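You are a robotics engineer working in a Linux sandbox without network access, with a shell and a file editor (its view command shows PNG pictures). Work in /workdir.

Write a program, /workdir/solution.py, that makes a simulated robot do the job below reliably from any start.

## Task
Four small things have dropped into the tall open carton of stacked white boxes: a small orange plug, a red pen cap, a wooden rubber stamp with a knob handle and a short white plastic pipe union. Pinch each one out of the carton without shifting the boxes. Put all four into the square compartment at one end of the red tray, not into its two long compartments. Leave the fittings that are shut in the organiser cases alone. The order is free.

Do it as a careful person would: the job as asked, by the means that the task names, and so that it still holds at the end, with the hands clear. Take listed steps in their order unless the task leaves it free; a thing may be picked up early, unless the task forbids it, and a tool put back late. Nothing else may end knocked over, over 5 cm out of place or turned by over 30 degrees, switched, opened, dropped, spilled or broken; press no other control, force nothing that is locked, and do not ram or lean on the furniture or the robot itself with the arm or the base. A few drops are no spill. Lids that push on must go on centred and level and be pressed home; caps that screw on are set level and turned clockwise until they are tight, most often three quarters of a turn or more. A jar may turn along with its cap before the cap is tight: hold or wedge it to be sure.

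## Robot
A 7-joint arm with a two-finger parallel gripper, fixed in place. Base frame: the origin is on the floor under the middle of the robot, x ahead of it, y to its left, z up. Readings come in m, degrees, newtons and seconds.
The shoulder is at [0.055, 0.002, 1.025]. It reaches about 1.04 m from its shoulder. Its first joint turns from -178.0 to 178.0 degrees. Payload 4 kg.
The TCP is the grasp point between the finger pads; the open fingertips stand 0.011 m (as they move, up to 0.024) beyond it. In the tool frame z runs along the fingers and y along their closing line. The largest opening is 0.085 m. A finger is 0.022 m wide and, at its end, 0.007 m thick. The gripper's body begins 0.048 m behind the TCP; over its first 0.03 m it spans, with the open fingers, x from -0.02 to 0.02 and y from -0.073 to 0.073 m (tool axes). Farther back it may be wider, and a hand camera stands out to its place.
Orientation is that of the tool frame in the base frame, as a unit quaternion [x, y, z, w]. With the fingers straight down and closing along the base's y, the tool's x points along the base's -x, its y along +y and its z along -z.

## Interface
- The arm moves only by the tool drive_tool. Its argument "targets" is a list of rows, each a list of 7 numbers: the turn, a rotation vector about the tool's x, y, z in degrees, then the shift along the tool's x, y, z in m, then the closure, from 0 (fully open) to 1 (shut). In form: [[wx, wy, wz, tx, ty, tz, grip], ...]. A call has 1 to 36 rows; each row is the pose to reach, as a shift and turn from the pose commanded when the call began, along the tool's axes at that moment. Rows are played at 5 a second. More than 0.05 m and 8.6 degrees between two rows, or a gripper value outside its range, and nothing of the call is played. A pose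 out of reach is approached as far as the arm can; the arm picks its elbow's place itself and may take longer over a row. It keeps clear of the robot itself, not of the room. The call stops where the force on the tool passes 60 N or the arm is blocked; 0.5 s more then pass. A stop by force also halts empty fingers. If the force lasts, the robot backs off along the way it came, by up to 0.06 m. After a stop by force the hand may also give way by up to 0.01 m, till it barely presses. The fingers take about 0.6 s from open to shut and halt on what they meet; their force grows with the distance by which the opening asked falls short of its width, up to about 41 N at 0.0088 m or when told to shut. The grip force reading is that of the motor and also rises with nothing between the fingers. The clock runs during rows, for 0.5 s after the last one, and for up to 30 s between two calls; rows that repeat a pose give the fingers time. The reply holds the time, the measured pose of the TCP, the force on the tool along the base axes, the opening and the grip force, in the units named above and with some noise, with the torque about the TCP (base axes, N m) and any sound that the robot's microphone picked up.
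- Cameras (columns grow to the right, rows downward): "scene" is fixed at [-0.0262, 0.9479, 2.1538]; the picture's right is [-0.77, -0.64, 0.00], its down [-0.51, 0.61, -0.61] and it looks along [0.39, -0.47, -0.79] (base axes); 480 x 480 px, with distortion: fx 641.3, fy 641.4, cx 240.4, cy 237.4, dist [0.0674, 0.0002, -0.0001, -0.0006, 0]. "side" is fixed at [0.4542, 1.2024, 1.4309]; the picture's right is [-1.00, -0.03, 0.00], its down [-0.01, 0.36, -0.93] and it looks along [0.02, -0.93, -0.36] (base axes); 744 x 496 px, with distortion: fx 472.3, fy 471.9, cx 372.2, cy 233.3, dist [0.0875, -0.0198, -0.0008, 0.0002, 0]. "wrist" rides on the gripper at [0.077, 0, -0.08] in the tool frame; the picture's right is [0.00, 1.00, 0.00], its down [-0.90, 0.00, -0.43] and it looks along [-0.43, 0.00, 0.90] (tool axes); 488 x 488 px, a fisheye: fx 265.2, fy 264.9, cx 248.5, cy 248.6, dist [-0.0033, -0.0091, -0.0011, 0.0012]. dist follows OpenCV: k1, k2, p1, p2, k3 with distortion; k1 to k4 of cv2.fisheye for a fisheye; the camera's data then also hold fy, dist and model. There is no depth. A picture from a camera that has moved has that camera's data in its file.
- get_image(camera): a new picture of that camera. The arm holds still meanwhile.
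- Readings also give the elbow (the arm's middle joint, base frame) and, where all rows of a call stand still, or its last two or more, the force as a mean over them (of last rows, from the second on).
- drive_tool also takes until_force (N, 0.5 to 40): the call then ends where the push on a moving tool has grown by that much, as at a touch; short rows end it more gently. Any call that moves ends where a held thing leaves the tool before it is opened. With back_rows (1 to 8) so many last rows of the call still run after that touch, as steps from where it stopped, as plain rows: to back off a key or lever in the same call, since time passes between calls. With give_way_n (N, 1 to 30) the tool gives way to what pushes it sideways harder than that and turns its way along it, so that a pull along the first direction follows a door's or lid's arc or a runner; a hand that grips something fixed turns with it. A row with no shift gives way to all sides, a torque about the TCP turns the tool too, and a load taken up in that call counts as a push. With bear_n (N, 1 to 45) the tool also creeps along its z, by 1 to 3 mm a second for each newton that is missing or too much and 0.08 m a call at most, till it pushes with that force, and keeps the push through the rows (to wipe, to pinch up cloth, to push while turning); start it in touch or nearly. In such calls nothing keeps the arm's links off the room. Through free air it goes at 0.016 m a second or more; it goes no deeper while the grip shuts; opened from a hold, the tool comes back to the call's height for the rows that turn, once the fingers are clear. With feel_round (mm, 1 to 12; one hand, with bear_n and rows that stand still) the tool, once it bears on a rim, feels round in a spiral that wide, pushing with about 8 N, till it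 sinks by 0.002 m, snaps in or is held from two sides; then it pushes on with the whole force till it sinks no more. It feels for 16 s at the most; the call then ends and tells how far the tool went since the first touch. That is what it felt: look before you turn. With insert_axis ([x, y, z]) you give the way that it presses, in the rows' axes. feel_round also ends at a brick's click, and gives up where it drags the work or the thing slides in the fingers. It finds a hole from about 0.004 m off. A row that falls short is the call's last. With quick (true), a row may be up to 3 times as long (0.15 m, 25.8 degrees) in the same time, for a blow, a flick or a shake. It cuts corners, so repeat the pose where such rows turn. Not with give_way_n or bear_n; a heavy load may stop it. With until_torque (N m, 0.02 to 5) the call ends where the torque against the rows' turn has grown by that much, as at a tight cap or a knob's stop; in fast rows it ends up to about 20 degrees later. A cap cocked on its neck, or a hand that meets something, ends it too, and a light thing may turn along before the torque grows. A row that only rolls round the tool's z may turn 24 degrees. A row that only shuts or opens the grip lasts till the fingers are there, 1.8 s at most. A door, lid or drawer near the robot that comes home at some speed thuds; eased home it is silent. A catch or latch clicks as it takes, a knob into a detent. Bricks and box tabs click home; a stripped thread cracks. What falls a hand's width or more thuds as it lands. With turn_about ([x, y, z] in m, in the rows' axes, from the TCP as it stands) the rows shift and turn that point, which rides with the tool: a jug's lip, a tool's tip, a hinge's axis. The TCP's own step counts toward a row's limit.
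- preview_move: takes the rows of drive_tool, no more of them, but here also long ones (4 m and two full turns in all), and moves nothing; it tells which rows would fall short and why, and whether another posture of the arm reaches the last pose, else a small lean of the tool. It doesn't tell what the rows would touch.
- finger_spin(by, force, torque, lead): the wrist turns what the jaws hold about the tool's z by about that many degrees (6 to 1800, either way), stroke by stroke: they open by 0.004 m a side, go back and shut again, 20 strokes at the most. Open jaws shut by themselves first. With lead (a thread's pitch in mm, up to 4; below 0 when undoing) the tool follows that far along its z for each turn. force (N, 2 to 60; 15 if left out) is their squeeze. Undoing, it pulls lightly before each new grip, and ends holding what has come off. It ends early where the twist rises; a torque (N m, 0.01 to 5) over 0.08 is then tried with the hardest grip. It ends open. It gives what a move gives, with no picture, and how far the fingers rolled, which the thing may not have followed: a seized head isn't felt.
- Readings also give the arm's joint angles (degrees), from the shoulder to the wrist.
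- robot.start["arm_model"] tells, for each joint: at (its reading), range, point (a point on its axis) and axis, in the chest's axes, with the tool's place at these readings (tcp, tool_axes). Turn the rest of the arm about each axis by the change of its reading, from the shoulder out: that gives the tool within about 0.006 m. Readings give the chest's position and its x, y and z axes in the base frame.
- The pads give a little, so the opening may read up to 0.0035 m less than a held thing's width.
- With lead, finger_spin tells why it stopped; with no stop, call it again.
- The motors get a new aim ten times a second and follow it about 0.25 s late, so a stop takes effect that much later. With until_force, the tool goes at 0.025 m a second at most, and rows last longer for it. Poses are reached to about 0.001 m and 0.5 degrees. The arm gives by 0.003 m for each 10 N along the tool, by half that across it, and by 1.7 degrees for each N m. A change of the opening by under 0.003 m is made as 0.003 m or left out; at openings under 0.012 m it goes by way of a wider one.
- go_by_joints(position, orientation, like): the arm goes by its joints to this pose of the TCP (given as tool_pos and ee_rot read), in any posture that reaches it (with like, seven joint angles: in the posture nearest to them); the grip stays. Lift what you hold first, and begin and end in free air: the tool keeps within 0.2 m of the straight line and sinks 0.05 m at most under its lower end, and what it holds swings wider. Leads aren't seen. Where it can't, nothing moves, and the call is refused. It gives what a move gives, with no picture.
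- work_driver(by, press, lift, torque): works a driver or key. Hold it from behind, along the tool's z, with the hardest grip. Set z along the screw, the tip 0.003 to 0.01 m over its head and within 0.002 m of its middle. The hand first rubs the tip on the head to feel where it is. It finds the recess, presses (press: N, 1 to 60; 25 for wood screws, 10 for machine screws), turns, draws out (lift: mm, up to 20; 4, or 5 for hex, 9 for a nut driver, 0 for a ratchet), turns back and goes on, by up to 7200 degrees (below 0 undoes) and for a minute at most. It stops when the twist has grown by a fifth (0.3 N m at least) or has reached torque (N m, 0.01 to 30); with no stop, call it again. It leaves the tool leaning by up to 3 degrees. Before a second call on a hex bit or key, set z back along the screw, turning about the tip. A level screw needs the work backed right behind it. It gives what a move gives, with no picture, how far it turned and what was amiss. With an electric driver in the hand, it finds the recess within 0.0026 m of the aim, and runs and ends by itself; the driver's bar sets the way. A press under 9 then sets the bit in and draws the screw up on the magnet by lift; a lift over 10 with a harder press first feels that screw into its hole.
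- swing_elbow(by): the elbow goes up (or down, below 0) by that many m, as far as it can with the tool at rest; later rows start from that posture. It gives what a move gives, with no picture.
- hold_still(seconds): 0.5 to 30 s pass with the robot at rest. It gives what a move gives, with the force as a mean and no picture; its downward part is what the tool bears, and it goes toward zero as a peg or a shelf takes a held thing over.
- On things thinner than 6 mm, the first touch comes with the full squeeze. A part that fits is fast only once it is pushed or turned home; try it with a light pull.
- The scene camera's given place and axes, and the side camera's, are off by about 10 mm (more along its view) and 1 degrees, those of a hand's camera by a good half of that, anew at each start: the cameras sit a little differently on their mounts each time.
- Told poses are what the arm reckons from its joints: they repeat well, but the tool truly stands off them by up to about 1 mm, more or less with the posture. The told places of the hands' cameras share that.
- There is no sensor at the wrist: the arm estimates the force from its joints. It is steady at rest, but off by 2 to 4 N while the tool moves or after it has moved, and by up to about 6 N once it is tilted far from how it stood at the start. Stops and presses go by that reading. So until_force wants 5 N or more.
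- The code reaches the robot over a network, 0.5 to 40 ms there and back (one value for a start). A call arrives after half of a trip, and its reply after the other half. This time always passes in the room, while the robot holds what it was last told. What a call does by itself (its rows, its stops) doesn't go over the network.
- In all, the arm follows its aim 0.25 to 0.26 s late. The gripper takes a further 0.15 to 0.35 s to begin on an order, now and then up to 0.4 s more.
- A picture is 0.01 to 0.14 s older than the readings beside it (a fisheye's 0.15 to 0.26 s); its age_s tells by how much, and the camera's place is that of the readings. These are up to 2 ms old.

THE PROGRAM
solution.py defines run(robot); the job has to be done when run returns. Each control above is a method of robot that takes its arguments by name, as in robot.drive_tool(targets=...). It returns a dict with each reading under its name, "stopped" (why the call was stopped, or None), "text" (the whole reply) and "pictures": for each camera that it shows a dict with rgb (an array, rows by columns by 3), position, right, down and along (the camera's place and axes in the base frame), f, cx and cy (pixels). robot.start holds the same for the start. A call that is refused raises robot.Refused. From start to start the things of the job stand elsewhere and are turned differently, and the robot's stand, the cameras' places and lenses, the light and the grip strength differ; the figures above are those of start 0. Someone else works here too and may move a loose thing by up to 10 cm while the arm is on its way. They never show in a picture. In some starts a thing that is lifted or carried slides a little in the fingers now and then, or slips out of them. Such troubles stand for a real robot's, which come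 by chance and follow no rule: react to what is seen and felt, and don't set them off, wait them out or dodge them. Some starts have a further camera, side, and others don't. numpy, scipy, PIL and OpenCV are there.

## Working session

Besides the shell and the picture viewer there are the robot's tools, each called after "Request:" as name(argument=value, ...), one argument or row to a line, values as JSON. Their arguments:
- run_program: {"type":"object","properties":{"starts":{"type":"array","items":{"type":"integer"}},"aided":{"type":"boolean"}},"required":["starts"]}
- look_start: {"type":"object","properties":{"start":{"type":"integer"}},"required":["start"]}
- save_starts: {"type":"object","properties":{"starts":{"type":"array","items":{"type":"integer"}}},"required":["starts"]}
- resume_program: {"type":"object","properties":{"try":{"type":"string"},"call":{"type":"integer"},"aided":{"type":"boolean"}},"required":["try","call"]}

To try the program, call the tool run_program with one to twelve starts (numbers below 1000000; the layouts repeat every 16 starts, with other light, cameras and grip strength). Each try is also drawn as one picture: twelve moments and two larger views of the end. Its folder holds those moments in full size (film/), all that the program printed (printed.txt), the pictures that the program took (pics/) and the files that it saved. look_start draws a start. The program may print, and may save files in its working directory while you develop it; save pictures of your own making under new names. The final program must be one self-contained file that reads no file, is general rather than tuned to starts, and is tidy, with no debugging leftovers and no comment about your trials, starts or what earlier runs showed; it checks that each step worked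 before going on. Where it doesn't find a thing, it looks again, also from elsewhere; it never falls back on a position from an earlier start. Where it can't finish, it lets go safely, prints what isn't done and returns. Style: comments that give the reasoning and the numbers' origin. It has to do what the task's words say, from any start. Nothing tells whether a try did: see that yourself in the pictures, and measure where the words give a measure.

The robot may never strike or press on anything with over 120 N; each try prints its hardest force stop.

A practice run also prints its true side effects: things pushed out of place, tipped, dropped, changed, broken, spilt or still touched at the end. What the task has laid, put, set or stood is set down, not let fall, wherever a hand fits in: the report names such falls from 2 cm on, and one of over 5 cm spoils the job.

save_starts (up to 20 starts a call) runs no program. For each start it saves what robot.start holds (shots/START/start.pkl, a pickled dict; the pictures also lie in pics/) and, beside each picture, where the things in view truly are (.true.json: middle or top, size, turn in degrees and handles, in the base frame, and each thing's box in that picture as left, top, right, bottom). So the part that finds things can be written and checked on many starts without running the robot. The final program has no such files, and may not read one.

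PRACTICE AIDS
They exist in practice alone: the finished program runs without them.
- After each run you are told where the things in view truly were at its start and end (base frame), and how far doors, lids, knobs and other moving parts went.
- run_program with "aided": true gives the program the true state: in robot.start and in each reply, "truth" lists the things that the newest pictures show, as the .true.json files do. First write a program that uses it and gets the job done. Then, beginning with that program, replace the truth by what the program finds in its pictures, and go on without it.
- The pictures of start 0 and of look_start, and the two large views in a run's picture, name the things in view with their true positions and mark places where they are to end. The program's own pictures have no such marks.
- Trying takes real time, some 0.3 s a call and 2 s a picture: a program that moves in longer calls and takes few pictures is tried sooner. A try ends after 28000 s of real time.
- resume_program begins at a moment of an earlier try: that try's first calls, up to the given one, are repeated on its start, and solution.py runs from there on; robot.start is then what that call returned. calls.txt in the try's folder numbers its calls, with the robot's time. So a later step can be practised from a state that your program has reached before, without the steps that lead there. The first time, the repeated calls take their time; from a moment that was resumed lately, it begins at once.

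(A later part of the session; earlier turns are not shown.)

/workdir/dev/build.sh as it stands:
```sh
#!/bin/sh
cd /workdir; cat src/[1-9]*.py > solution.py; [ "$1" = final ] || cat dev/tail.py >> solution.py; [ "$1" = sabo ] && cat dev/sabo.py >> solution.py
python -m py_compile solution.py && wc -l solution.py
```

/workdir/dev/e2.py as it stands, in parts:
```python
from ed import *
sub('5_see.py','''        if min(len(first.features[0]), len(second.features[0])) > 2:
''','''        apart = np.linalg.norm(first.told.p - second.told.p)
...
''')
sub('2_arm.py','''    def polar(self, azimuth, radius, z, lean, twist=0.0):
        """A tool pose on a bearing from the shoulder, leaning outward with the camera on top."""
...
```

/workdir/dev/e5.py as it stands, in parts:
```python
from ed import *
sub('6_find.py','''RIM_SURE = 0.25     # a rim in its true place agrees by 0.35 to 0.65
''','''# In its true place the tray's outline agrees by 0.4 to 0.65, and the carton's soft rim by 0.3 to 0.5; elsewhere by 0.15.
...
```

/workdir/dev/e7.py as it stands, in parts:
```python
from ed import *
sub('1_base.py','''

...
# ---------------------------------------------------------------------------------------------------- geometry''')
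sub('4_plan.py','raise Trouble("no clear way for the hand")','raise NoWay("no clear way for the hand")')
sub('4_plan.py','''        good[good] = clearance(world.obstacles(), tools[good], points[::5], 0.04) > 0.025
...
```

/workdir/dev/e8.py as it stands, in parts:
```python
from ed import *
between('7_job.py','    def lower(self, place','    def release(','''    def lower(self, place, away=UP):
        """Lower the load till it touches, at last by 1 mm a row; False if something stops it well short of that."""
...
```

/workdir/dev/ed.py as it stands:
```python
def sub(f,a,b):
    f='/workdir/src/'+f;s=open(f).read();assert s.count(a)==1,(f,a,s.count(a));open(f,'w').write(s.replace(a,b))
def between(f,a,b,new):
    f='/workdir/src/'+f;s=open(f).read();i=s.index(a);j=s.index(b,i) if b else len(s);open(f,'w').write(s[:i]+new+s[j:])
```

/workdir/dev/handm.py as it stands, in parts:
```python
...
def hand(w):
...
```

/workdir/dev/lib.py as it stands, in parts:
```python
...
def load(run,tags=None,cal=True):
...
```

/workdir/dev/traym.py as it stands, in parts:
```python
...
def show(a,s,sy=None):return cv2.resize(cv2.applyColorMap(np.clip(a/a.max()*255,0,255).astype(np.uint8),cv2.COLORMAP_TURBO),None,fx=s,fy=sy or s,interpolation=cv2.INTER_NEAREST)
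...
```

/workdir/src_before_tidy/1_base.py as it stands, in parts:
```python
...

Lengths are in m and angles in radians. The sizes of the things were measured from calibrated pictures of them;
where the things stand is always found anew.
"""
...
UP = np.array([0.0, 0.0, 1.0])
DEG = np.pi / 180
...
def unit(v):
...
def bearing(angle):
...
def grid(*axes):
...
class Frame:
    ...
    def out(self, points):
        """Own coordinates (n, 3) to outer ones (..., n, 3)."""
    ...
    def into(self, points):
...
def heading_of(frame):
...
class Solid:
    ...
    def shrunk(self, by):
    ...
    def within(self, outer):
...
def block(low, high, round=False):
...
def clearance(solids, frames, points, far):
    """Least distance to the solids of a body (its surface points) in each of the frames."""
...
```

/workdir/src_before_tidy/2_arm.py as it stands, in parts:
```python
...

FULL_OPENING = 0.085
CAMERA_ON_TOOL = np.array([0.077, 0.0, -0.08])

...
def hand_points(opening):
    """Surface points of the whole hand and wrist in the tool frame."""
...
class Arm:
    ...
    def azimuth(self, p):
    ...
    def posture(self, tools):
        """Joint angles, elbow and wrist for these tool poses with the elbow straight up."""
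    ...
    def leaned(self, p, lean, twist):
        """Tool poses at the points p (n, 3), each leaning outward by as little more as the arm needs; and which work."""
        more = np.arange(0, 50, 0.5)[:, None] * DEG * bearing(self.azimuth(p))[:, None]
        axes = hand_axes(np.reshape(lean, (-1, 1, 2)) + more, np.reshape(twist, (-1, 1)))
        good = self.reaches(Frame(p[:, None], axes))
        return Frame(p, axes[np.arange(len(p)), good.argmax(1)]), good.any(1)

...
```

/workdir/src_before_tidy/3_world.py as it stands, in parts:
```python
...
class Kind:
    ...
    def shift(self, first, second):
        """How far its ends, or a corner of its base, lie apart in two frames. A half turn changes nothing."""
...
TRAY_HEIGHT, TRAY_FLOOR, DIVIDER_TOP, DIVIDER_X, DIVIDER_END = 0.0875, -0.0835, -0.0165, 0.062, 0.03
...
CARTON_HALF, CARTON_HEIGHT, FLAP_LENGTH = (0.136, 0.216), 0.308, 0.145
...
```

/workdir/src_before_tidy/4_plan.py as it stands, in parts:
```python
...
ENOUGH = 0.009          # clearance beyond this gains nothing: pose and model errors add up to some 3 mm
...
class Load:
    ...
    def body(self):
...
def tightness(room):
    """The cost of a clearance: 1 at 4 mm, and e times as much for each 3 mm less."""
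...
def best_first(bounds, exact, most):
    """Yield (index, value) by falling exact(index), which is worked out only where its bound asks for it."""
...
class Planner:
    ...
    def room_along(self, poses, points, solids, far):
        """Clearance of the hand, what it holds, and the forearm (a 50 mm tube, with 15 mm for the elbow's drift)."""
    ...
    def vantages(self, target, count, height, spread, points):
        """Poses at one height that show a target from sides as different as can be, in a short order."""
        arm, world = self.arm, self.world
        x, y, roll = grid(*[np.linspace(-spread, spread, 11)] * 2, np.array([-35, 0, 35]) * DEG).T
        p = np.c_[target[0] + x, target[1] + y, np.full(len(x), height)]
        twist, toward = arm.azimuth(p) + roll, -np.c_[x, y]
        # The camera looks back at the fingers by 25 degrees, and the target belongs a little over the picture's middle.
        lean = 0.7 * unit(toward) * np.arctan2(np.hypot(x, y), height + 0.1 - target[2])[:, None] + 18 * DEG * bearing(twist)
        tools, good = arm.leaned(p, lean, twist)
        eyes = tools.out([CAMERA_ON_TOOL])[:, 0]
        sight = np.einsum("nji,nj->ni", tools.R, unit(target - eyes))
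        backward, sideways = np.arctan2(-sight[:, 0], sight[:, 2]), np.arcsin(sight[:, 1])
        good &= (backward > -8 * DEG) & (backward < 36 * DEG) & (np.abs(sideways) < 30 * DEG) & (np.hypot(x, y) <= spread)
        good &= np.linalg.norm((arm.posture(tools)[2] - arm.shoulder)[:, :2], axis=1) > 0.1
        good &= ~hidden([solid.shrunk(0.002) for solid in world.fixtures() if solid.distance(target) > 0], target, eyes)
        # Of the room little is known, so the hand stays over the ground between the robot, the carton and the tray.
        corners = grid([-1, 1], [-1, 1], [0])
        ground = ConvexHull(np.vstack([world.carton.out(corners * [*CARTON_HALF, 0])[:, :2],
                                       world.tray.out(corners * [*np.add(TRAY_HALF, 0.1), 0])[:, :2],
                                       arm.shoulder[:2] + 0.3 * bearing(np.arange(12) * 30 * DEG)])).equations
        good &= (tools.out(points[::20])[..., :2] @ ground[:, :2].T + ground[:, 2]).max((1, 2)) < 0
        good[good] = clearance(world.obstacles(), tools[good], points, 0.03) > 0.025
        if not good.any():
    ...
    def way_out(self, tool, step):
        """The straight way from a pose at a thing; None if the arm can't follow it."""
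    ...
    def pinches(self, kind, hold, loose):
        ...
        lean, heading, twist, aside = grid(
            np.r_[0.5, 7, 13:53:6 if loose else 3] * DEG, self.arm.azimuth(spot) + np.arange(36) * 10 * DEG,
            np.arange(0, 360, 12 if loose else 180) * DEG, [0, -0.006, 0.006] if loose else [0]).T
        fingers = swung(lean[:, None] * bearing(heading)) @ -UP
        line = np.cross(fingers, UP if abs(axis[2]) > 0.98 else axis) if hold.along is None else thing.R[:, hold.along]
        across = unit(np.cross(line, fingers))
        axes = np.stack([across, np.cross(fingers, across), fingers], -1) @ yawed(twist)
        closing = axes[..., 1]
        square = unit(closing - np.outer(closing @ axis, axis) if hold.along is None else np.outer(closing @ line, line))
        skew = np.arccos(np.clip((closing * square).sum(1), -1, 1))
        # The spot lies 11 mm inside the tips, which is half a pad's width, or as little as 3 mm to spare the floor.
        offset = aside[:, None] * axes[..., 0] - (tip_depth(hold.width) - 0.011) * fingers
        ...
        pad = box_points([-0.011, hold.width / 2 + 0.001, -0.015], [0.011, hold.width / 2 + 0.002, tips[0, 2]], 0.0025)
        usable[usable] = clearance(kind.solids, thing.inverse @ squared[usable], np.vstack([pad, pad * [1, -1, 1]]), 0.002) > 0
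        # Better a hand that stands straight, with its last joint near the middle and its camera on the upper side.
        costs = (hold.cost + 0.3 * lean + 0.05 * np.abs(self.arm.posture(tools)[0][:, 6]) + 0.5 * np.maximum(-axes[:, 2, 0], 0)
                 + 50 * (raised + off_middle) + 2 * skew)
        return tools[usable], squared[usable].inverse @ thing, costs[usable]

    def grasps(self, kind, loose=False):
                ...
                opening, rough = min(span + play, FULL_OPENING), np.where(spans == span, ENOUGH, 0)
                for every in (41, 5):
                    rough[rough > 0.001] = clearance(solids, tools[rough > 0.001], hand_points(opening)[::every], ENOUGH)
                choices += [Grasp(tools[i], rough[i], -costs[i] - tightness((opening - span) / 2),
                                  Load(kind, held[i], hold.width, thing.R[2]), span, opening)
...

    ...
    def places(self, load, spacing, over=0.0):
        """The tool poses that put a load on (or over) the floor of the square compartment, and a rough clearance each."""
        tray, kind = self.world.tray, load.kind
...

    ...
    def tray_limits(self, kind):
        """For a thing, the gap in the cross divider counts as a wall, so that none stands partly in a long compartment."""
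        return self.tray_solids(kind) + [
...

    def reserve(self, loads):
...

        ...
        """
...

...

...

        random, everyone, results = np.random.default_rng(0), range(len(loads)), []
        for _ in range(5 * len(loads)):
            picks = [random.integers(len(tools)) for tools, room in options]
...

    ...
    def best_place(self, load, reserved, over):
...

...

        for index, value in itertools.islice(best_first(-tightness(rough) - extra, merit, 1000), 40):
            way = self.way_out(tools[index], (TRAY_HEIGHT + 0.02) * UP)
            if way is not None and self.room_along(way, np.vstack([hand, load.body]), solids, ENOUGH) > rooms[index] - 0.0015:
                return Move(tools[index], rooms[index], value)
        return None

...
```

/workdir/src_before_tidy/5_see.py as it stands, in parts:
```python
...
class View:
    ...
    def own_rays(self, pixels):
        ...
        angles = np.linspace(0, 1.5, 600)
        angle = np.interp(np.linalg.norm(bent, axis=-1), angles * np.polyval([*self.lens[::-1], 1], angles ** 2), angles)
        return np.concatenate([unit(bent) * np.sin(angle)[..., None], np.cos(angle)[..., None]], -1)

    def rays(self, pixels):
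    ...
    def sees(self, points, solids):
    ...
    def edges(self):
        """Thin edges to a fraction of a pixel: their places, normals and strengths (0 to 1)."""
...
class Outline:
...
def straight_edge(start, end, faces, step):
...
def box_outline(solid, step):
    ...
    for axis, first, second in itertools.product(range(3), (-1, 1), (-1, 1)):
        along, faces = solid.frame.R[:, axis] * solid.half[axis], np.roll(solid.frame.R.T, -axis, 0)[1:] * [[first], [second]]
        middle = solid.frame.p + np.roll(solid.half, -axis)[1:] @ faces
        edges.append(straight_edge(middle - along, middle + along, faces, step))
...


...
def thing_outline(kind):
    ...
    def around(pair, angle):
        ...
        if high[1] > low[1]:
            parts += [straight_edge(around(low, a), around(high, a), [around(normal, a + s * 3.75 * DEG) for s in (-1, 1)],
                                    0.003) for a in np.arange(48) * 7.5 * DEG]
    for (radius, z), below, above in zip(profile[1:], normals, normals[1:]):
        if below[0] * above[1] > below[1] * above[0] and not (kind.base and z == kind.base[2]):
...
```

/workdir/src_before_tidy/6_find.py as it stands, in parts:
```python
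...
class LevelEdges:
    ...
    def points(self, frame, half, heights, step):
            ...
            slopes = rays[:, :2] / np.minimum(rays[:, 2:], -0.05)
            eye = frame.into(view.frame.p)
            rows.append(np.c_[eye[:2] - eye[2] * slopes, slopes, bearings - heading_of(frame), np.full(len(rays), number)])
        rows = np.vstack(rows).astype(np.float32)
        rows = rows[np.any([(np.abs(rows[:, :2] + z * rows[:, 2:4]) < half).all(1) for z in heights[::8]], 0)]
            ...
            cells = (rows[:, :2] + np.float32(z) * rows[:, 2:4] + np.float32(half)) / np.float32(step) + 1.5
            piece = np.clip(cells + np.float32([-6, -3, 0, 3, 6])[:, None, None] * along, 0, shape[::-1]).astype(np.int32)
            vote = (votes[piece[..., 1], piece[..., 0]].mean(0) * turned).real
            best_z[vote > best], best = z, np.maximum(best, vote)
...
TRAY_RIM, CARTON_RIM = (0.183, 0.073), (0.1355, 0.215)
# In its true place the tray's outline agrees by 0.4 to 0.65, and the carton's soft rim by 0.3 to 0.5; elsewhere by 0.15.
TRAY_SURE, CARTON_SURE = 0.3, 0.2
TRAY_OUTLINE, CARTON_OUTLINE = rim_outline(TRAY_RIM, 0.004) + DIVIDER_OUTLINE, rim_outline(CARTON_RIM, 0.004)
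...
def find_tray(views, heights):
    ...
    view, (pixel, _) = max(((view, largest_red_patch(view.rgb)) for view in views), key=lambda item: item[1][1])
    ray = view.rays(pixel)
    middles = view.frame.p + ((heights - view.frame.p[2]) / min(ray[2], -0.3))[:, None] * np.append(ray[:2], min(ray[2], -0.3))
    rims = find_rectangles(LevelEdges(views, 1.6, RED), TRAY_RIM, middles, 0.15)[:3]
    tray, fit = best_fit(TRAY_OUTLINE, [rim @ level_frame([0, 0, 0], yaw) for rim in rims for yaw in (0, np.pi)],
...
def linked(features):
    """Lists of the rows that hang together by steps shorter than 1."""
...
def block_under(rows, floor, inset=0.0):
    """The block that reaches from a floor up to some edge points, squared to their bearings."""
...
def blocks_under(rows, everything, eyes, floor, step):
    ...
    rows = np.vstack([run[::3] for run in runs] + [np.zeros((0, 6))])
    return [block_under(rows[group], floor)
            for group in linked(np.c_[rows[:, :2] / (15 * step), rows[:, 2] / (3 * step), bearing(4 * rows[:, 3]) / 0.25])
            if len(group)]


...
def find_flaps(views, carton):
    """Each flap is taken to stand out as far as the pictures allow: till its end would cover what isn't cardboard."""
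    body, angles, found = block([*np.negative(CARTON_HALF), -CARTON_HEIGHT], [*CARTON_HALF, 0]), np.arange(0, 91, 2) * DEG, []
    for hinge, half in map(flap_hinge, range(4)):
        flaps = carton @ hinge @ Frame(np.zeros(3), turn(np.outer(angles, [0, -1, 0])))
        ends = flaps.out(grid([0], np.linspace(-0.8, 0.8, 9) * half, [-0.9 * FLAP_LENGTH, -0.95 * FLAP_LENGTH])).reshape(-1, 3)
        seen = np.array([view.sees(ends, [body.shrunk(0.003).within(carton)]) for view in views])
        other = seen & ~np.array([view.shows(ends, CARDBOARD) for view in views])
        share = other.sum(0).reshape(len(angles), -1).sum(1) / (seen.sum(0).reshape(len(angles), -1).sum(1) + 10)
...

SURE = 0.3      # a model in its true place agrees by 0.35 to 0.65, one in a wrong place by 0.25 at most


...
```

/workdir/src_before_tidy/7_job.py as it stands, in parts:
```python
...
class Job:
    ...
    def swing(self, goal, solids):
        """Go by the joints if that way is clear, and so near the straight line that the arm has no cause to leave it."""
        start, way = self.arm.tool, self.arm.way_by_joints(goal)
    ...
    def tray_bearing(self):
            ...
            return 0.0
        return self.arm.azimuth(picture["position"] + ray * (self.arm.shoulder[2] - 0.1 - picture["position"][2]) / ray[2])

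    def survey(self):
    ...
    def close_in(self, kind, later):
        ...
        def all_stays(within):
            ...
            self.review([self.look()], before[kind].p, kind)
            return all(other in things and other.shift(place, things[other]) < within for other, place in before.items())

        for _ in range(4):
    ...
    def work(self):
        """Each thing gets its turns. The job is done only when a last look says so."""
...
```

```bash
cd /workdir/dev; cat > tidy.py <<'E'
from ed import *
sub('2_arm.py','"""Tool poses at the points p (n, 3), each leaning outward by as little more as the arm needs; and which work."""',
 '"""Tool poses at points (n, 3), each leaning outward by as little more as the arm needs; and which work."""')
sub('4_plan.py','''        lean = 0.7 * unit(toward) * np.arctan2(np.hypot(x, y), height + 0.1 - target[2])[:, None] + 18 * DEG * bearing(twist)
        tools, good = arm.leaned(p, lean, twist)
''','''        lean = 0.7 * unit(toward) * np.arctan2(np.hypot(x, y), height + 0.1 - target[2])[:, None]
        tools, good = arm.leaned(p, lean + 18 * DEG * bearing(twist), twist)
''')
sub('4_plan.py','''        good &= (backward > -8 * DEG) & (backward < 36 * DEG) & (np.abs(sideways) < 30 * DEG) & (np.hypot(x, y) <= spread)
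        good &= np.linalg.norm((arm.posture(tools)[2] - arm.shoulder)[:, :2], axis=1) > 0.1
''','''        good &= (backward > -8 * DEG) & (backward < 36 * DEG) & (np.abs(sideways) < 30 * DEG)
        good &= (np.hypot(x, y) <= spread) & (np.linalg.norm((arm.posture(tools)[2] - arm.shoulder)[:, :2], axis=1) > 0.1)
'''.replace('good &= (np.hypot(x, y) <= spread) & (np.linalg.norm((arm.posture(tools)[2] - arm.shoulder)[:, :2], axis=1) > 0.1)',
 'good &= np.hypot(x, y) <= spread\n        # With the wrist right over the shoulder, the first joint would have to whirl round.\n        good &= np.linalg.norm((arm.posture(tools)[2] - arm.shoulder)[:, :2], axis=1) > 0.1'))
sub('4_plan.py','''        square = unit(closing - np.outer(closing @ axis, axis) if hold.along is None else np.outer(closing @ line, line))
''','''        if hold.along is None:
            square = unit(closing - np.outer(closing @ axis, axis))
        else:
            square = unit(np.outer(closing @ line, line))
''')
sub('4_plan.py','''        usable[usable] = clearance(kind.solids, thing.inverse @ squared[usable], np.vstack([pad, pad * [1, -1, 1]]), 0.002) > 0
''','''        pads = np.vstack([pad, pad * [1, -1, 1]])
        usable[usable] = clearance(kind.solids, thing.inverse @ squared[usable], pads, 0.002) > 0
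''')
sub('4_plan.py','''        costs = (hold.cost + 0.3 * lean + 0.05 * np.abs(self.arm.posture(tools)[0][:, 6]) + 0.5 * np.maximum(-axes[:, 2, 0], 0)
                 + 50 * (raised + off_middle) + 2 * skew)
''','''        costs = (hold.cost + 0.3 * lean + 0.05 * np.abs(self.arm.posture(tools)[0][:, 6])
                 + 0.5 * np.maximum(-axes[:, 2, 0], 0) + 50 * (raised + off_middle) + 2 * skew)
''')
sub('4_plan.py','''                for every in (41, 5):
                    rough[rough > 0.001] = clearance(solids, tools[rough > 0.001], hand_points(opening)[::every], ENOUGH)
''','''                for sample in (hand_points(opening)[::41], hand_points(opening)[::5]):
                    rough[rough > 0.001] = clearance(solids, tools[rough > 0.001], sample, ENOUGH)
''')
sub('4_plan.py','"""The tool poses that put a load on (or over) the floor of the square compartment, and a rough clearance each."""',
 '"""The tool poses that put a load on (or over) the square compartment\'s floor, and a rough clearance each."""')
sub('4_plan.py','"""For a thing, the gap in the cross divider counts as a wall, so that none stands partly in a long compartment."""',
 '"""For a thing, the gap in the cross divider counts as a wall, so that none juts into a long compartment."""')
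sub('4_plan.py','''        for index, value in itertools.islice(best_first(-tightness(rough) - extra, merit, 1000), 40):
            way = self.way_out(tools[index], (TRAY_HEIGHT + 0.02) * UP)
            if way is not None and self.room_along(way, np.vstack([hand, load.body]), solids, ENOUGH) > rooms[index] - 0.0015:
''','''        laden = np.vstack([hand, load.body])
        for index, value in itertools.islice(best_first(-tightness(rough) - extra, merit, 1000), 40):
            way = self.way_out(tools[index], (TRAY_HEIGHT + 0.02) * UP)
            if way is not None and self.room_along(way, laden, solids, ENOUGH) > rooms[index] - 0.0015:
''')
sub('4_plan.py','range(5 * len(loads))','range(3 * len(loads))')
sub('5_see.py','''        angle = np.interp(np.linalg.norm(bent, axis=-1), angles * np.polyval([*self.lens[::-1], 1], angles ** 2), angles)
''','''        radii = angles * np.polyval([*self.lens[::-1], 1], angles ** 2)
        angle = np.interp(np.linalg.norm(bent, axis=-1), radii, angles)
''')
sub('5_see.py','''        along, faces = solid.frame.R[:, axis] * solid.half[axis], np.roll(solid.frame.R.T, -axis, 0)[1:] * [[first], [second]]
''','''        along = solid.frame.R[:, axis] * solid.half[axis]
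        faces = np.roll(solid.frame.R.T, -axis, 0)[1:] * [[first], [second]]
''')
sub('5_see.py','''            parts += [straight_edge(around(low, a), around(high, a), [around(normal, a + s * 3.75 * DEG) for s in (-1, 1)],
                                    0.003) for a in np.arange(48) * 7.5 * DEG]
''','''            for angle in np.arange(48) * 7.5 * DEG:
                faces = [around(normal, angle + side * 3.75 * DEG) for side in (-1, 1)]
                parts.append(straight_edge(around(low, angle), around(high, angle), faces, 0.003))
''')
sub('6_find.py','''            eye = frame.into(view.frame.p)
            rows.append(np.c_[eye[:2] - eye[2] * slopes, slopes, bearings - heading_of(frame), np.full(len(rays), number)])
''','''            eye, numbers = frame.into(view.frame.p), np.full(len(rays), number)
            rows.append(np.c_[eye[:2] - eye[2] * slopes, slopes, bearings - heading_of(frame), numbers])
''')
sub('6_find.py','''            piece = np.clip(cells + np.float32([-6, -3, 0, 3, 6])[:, None, None] * along, 0, shape[::-1]).astype(np.int32)
''','''            piece = cells + np.float32([-6, -3, 0, 3, 6])[:, None, None] * along
            piece = np.clip(piece, 0, shape[::-1]).astype(np.int32)
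''')
sub('6_find.py','''# In its true place the tray's outline agrees by 0.4 to 0.65, and the carton's soft rim by 0.3 to 0.5; elsewhere by 0.15.
''','''# The share of an outline that has to lie on edges. Other straight edges can stand in for one side of a rectangle at
# most. Less is asked of the carton, whose rim is a soft fold with cardboard on both sides of it.
''')
sub('6_find.py','''    ray = view.rays(pixel)
    middles = view.frame.p + ((heights - view.frame.p[2]) / min(ray[2], -0.3))[:, None] * np.append(ray[:2], min(ray[2], -0.3))
''','''    ray = np.minimum(view.rays(pixel), [1, 1, -0.3])
    middles = view.frame.p + np.outer((heights - view.frame.p[2]) / ray[2], ray)
''')
sub('6_find.py','''    return [block_under(rows[group], floor)
            for group in linked(np.c_[rows[:, :2] / (15 * step), rows[:, 2] / (3 * step), bearing(4 * rows[:, 3]) / 0.25])
            if len(group)]
''','''    tops = linked(np.c_[rows[:, :2] / (15 * step), rows[:, 2] / (3 * step), bearing(4 * rows[:, 3]) / 0.25])
    return [block_under(rows[group], floor) for group in tops if len(group)]
''')
sub('6_find.py','''    body, angles, found = block([*np.negative(CARTON_HALF), -CARTON_HEIGHT], [*CARTON_HALF, 0]), np.arange(0, 91, 2) * DEG, []
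''','''    body = block([*np.negative(CARTON_HALF), -CARTON_HEIGHT], [*CARTON_HALF, 0]).shrunk(0.003).within(carton)
    angles, found = np.arange(0, 91, 2) * DEG, []
''')
sub('6_find.py','''        ends = flaps.out(grid([0], np.linspace(-0.8, 0.8, 9) * half, [-0.9 * FLAP_LENGTH, -0.95 * FLAP_LENGTH])).reshape(-1, 3)
        seen = np.array([view.sees(ends, [body.shrunk(0.003).within(carton)]) for view in views])
''','''        end = grid([0], np.linspace(-0.8, 0.8, 9) * half, [-0.9 * FLAP_LENGTH, -0.95 * FLAP_LENGTH])
        ends = flaps.out(end).reshape(-1, 3)
        seen = np.array([view.sees(ends, [body]) for view in views])
''')
sub('6_find.py','''SURE = 0.3      # a model in its true place agrees by 0.35 to 0.65, one in a wrong place by 0.25 at most
''','''# The share of a thing's outline that has to lie on edges, beyond chance. It can't be set much higher, as creases and
# edges between like colours (the white union before white boxes) make up half of an outline and hardly show.
SURE = 0.3
''')
sub('7_job.py','"""Go by the joints if that way is clear, and so near the straight line that the arm has no cause to leave it."""',
 '"""Go by the joints if that way is clear, and so near the straight line that the arm will keep to it."""')
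sub('7_job.py','''        return self.arm.azimuth(picture["position"] + ray * (self.arm.shoulder[2] - 0.1 - picture["position"][2]) / ray[2])
''','''        drop = self.arm.shoulder[2] - 0.1 - picture["position"][2]
        return self.arm.azimuth(picture["position"] + ray * drop / ray[2])
''')
sub('7_job.py','''            return all(other in things and other.shift(place, things[other]) < within for other, place in before.items())
''','''            return all(other in things and other.shift(was, things[other]) < within for other, was in before.items())
''')
E
python tidy.py; cd ..; awk 'length>120 {print FILENAME":"FNR": "length}' src/*.py; grep -n '#' src/*.py | grep -v -- '-----' | cut -c1-200
```

```text
src/2_arm.py:39:        box_points([-0.032, -0.0425, -0.1], [0.032, 0.0425, -0.075], 0.014),    # housing
src/2_arm.py:40:        box_points([-0.059, -0.018, -0.116], [-0.035, 0.018, -0.076], 0.008),   # black box opposite the camera
src/2_arm.py:41:        box_points([0.064, -0.015, -0.11], [0.099, 0.015, -0.077], 0.011),      # camera
src/2_arm.py:42:        box_points([0.04, -0.047, -0.17], [0.076, 0.047, -0.142], 0.015),       # white module behind it
src/3_world.py:7:    z: float                # of the middle of the pinch, in the thing's frame
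src/3_world.py:9:    cost: float = 0.0       # of a hold that is less sure
src/3_world.py:10:    along: int = None       # the thing's axis along which the pads shut, or None for any line across its z
src/3_world.py:18:    profile: tuple          # (radius, z) from the foot up
src/3_world.py:19:    bore: float             # radius of the hole in its top, or 0
src/3_world.py:20:    base: tuple             # half length, half width and height of a block under it, or ()
src/3_world.py:21:    slack: float            # by how much the pads may turn it; the longer it is, the more room that takes
src/3_world.py:59:            # It rolls on its widest part near the foot and on the part near the top that touches next.
src/3_world.py:84:# The first hold of each is the one for a thing that stands free; the others serve when it lies or is hemmed in.
src/3_world.py:98:# Low things go first: for them the hand must dip deepest into the compartment, so it has to be emptiest.
src/3_world.py:101:# The tray's frame lies in the middle of its rim, with x toward the square compartment.
src/3_world.py:106:# The carton's frame lies in the middle of its rim, with y along it. Its flaps hang down outside.
src/3_world.py:139:        self.tray = None        # Frame
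src/3_world.py:140:        self.carton = None      # Frame
src/3_world.py:141:        self.flaps = []         # angle of each flap off its wall
src/3_world.py:142:        self.fill = None        # height of the packed boxes' top layer in the carton
src/3_world.py:143:        self.boxes = []         # Solids: the boxes stacked on that layer
src/3_world.py:144:        self.clutter = []       # Solids: whatever else stands on and behind the bench
src/3_world.py:145:        self.things = {}        # Kind: Frame
src/4_plan.py:4:ENOUGH = 0.009          # clearance beyond this gains nothing: pose and model errors add up to some 3 mm
src/4_plan.py:5:FLOOR_GAP = 0.0025      # of the fingertips over a floor
src/4_plan.py:6:PLAYS = (0.016, 0.01)   # by which the fingers open wider than a thing: less fits tighter spots, but needs a better aim
src/4_plan.py:7:RELEASE_PLAY = 0.009    # by which they open to let it go
src/4_plan.py:8:OVER_FLOOR = (0, 0.024, 0.04)   # the floor; just over the plug and the stamp's base; the most that may be left to fall
src/4_plan.py:9:FAIR = -4               # the merit of a grasp and a set-down that each leave some 3 mm
src/4_plan.py:16:    held: Frame             # its frame in the tool's
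src/4_plan.py:18:    up: np.ndarray          # what was up where it rested, in its own axes
src/4_plan.py:47:            # What doesn't stand may land 15 degrees askew and settle, which gives the hand more ways in.
src/4_plan.py:50:            # So may the plug, which tips over only at 60 degrees.
src/4_plan.py:68:    span: float             # of the thing between the pads, before they turn it into line
src/4_plan.py:70:    away: np.ndarray = None     # the step from here to where the hand is clear of the thing and what is round it
src/4_plan.py:159:        # The camera looks back at the fingers by 25 degrees, and the target belongs a little over the picture's middle.
src/4_plan.py:167:        # With the wrist right over the shoulder, the first joint would have to whirl round.
src/4_plan.py:170:        # Of the room little is known, so the hand stays over the ground between the robot, the carton and the tray.
src/4_plan.py:224:        # The spot lies 11 mm inside the tips, which is half a pad's width, or as little as 3 mm to spare the floor.
src/4_plan.py:234:        # No wider part of the thing may come between the pads.
src/4_plan.py:238:        # Better a hand that stands straight, with its last joint near the middle and its camera on the upper side.
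src/4_plan.py:352:        # A lying thing may roll, so standing straight is preferred; so is a last joint near its middle.
src/5_see.py:5:BINS = 12       # of an edge's direction in a picture, 15 degrees each
src/5_see.py:7:# Ranges of hue and saturation, wide enough for the cameras' colour casts and for the tray's red glow.
src/5_see.py:79:        # OpenCV's SIFT doubles the picture first, which shifts its points by a quarter pixel.
src/5_see.py:85:        # Grain grows with the root of the light, so this scale treats shade and sun alike.
src/5_see.py:166:        # Misses of more than some pixels count ever less. The last six terms keep the mount near its told place
src/5_see.py:167:        # (1 degree, 10 mm), the more firmly the fewer views there are to fix it.
src/5_see.py:176:    # A point counts if one feature meets its matches in two other views there, at a usable angle.
src/5_see.py:194:    solids: list            # which hide parts of it
src/5_see.py:280:# What a fit may change: turns about x, y, z, then shifts along them.
src/5_see.py:291:            # A little damping (a pixel's worth for 2 degrees or 1 mm) holds what the edges leave open.
src/6_find.py:30:            # The field has twice the picture's size, is scaled so that a clean edge peaks at 1, and is kept in bytes.
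src/6_find.py:65:        # Every fourth point is projected; in between, the projection is as good as straight.
src/6_find.py:73:        # One view more than there are keeps a place that few views show from looking sure.
src/6_find.py:107:# Each divider's top shows as two edges, 6 mm apart.
src/6_find.py:113:# The share of an outline that has to lie on edges. Other straight edges can stand in for one side of a rectangle at
src/6_find.py:114:# most. Less is asked of the carton, whose rim is a soft fold with cardboard on both sides of it.
src/6_find.py:182:        # Now and then unrelated edges fall together in mid-air; other edges are then seen right through the block.
src/6_find.py:244:    # Within a tile of 4 cm the same pieces of the outline show. The five views that show most of it are enough.
src/6_find.py:267:# The share of a thing's outline that has to lie on edges, beyond chance. It can't be set much higher, as creases and
src/6_find.py:268:# edges between like colours (the white union before white boxes) make up half of an outline and hardly show.
src/6_find.py:300:        # A thin wall has two edges, and the fit may have taken the one for the other.
src/6_find.py:303:    # What fits poorly may rest on something else, or lean on it.
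src/7_job.py:5:# The first views, taken before anything is known: bearing off the tray's, radius, height over the shoulder, lean, roll.
src/7_job.py:6:# They stay close to the robot and a hand's width over anything that the arm could reach into from above.
src/7_job.py:9:SQUEEZE = 0.009         # asking for this much less than a thing's width gives the full grip
src/7_job.py:10:ROUNDS = 6              # tries for each thing
src/7_job.py:30:        self.load = None        # what the fingers hold
src/7_job.py:31:        self.grasp = None       # how and where they took it
src/7_job.py:32:        self.last_seen = {}     # Kind: where to begin looking for it once it is missing
src/7_job.py:99:            # A row has fallen short, as the elbow has drifted. That is set right here, or else a little higher up.
src/7_job.py:161:        # Straight up first, then in toward the robot and leaning, as the arm can't hold the hand high and upright.
src/7_job.py:171:        # Other cartons may stand about, but not with their middles in the arm's reach.
src/7_job.py:178:        # Till they are measured, the flaps count as well out and the boxes as 9 cm higher than the rim.
src/7_job.py:194:        # The things' own edges mustn't count as boxes, so they are found first; the rest may stand on the boxes.
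src/7_job.py:217:                # Either it shows badly, or it has been moved, which is by 10 cm at most.
src/7_job.py:224:            # One view is good to 3 mm, which is no better than what is known of a thing that hasn't moved.
src/7_job.py:295:            # A touch in the last 3 mm is the fingertips' on the floor.
src/7_job.py:312:        # The pads give by up to 3.5 mm, and the cap's clip adds 3 mm.
src/7_job.py:329:        # The force reading wanders by nearly as much as a touch adds, so an early stop has to come twice to count.
src/7_job.py:420:                    # A missing thing comes first, as it may lie in the way of the others; a stubborn one comes last.
```

```bash
cd /workdir/dev; cat > tidy2.py <<'E'
from ed import *
sub('1_base.py','''Lengths are in m and angles in radians. The sizes of the things were measured from calibrated pictures of them;
where the things stand is always found anew.''','''Lengths are in m and angles in radians. The sizes of the things, the tray and the carton are those that calibrated
pictures of them give; where anything stands is always found anew.''')
sub('2_arm.py','''FULL_OPENING = 0.085
''','''# The gripper has the linkage of a Robotiq 2F-85. Its sizes are from the robot's description and that maker's drawing,
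# those of the parts behind it from pictures of the hand.
FULL_OPENING = 0.085
''')
E
python tidy2.py; cd ..; dev/build.sh; ls runs; du -sh runs; df -h /workdir | tail -1
```

```text
2108 solution.py
002_start0
003_start0
003_start10
003_start3
003_start5
003_start6
003_start9
004_start0
004_start3
005_start1
005_start2
005_start4
005_start5
005_start6
005_start7
005_start8
005_start9
006_start0
006_start10
006_start11
006_start5
007_start17
007_start18
007_start19
007_start20
007_start22
007_start23
007_start24
007_start25
008_start12
008_start13
008_start14
008_start15
008_start18
008_start20
009_start28
009_start29
009_start30
009_start31
009_start34
009_start36
2.4G	runs
/dev/vda        252G  3.8G   78G   5% /
```

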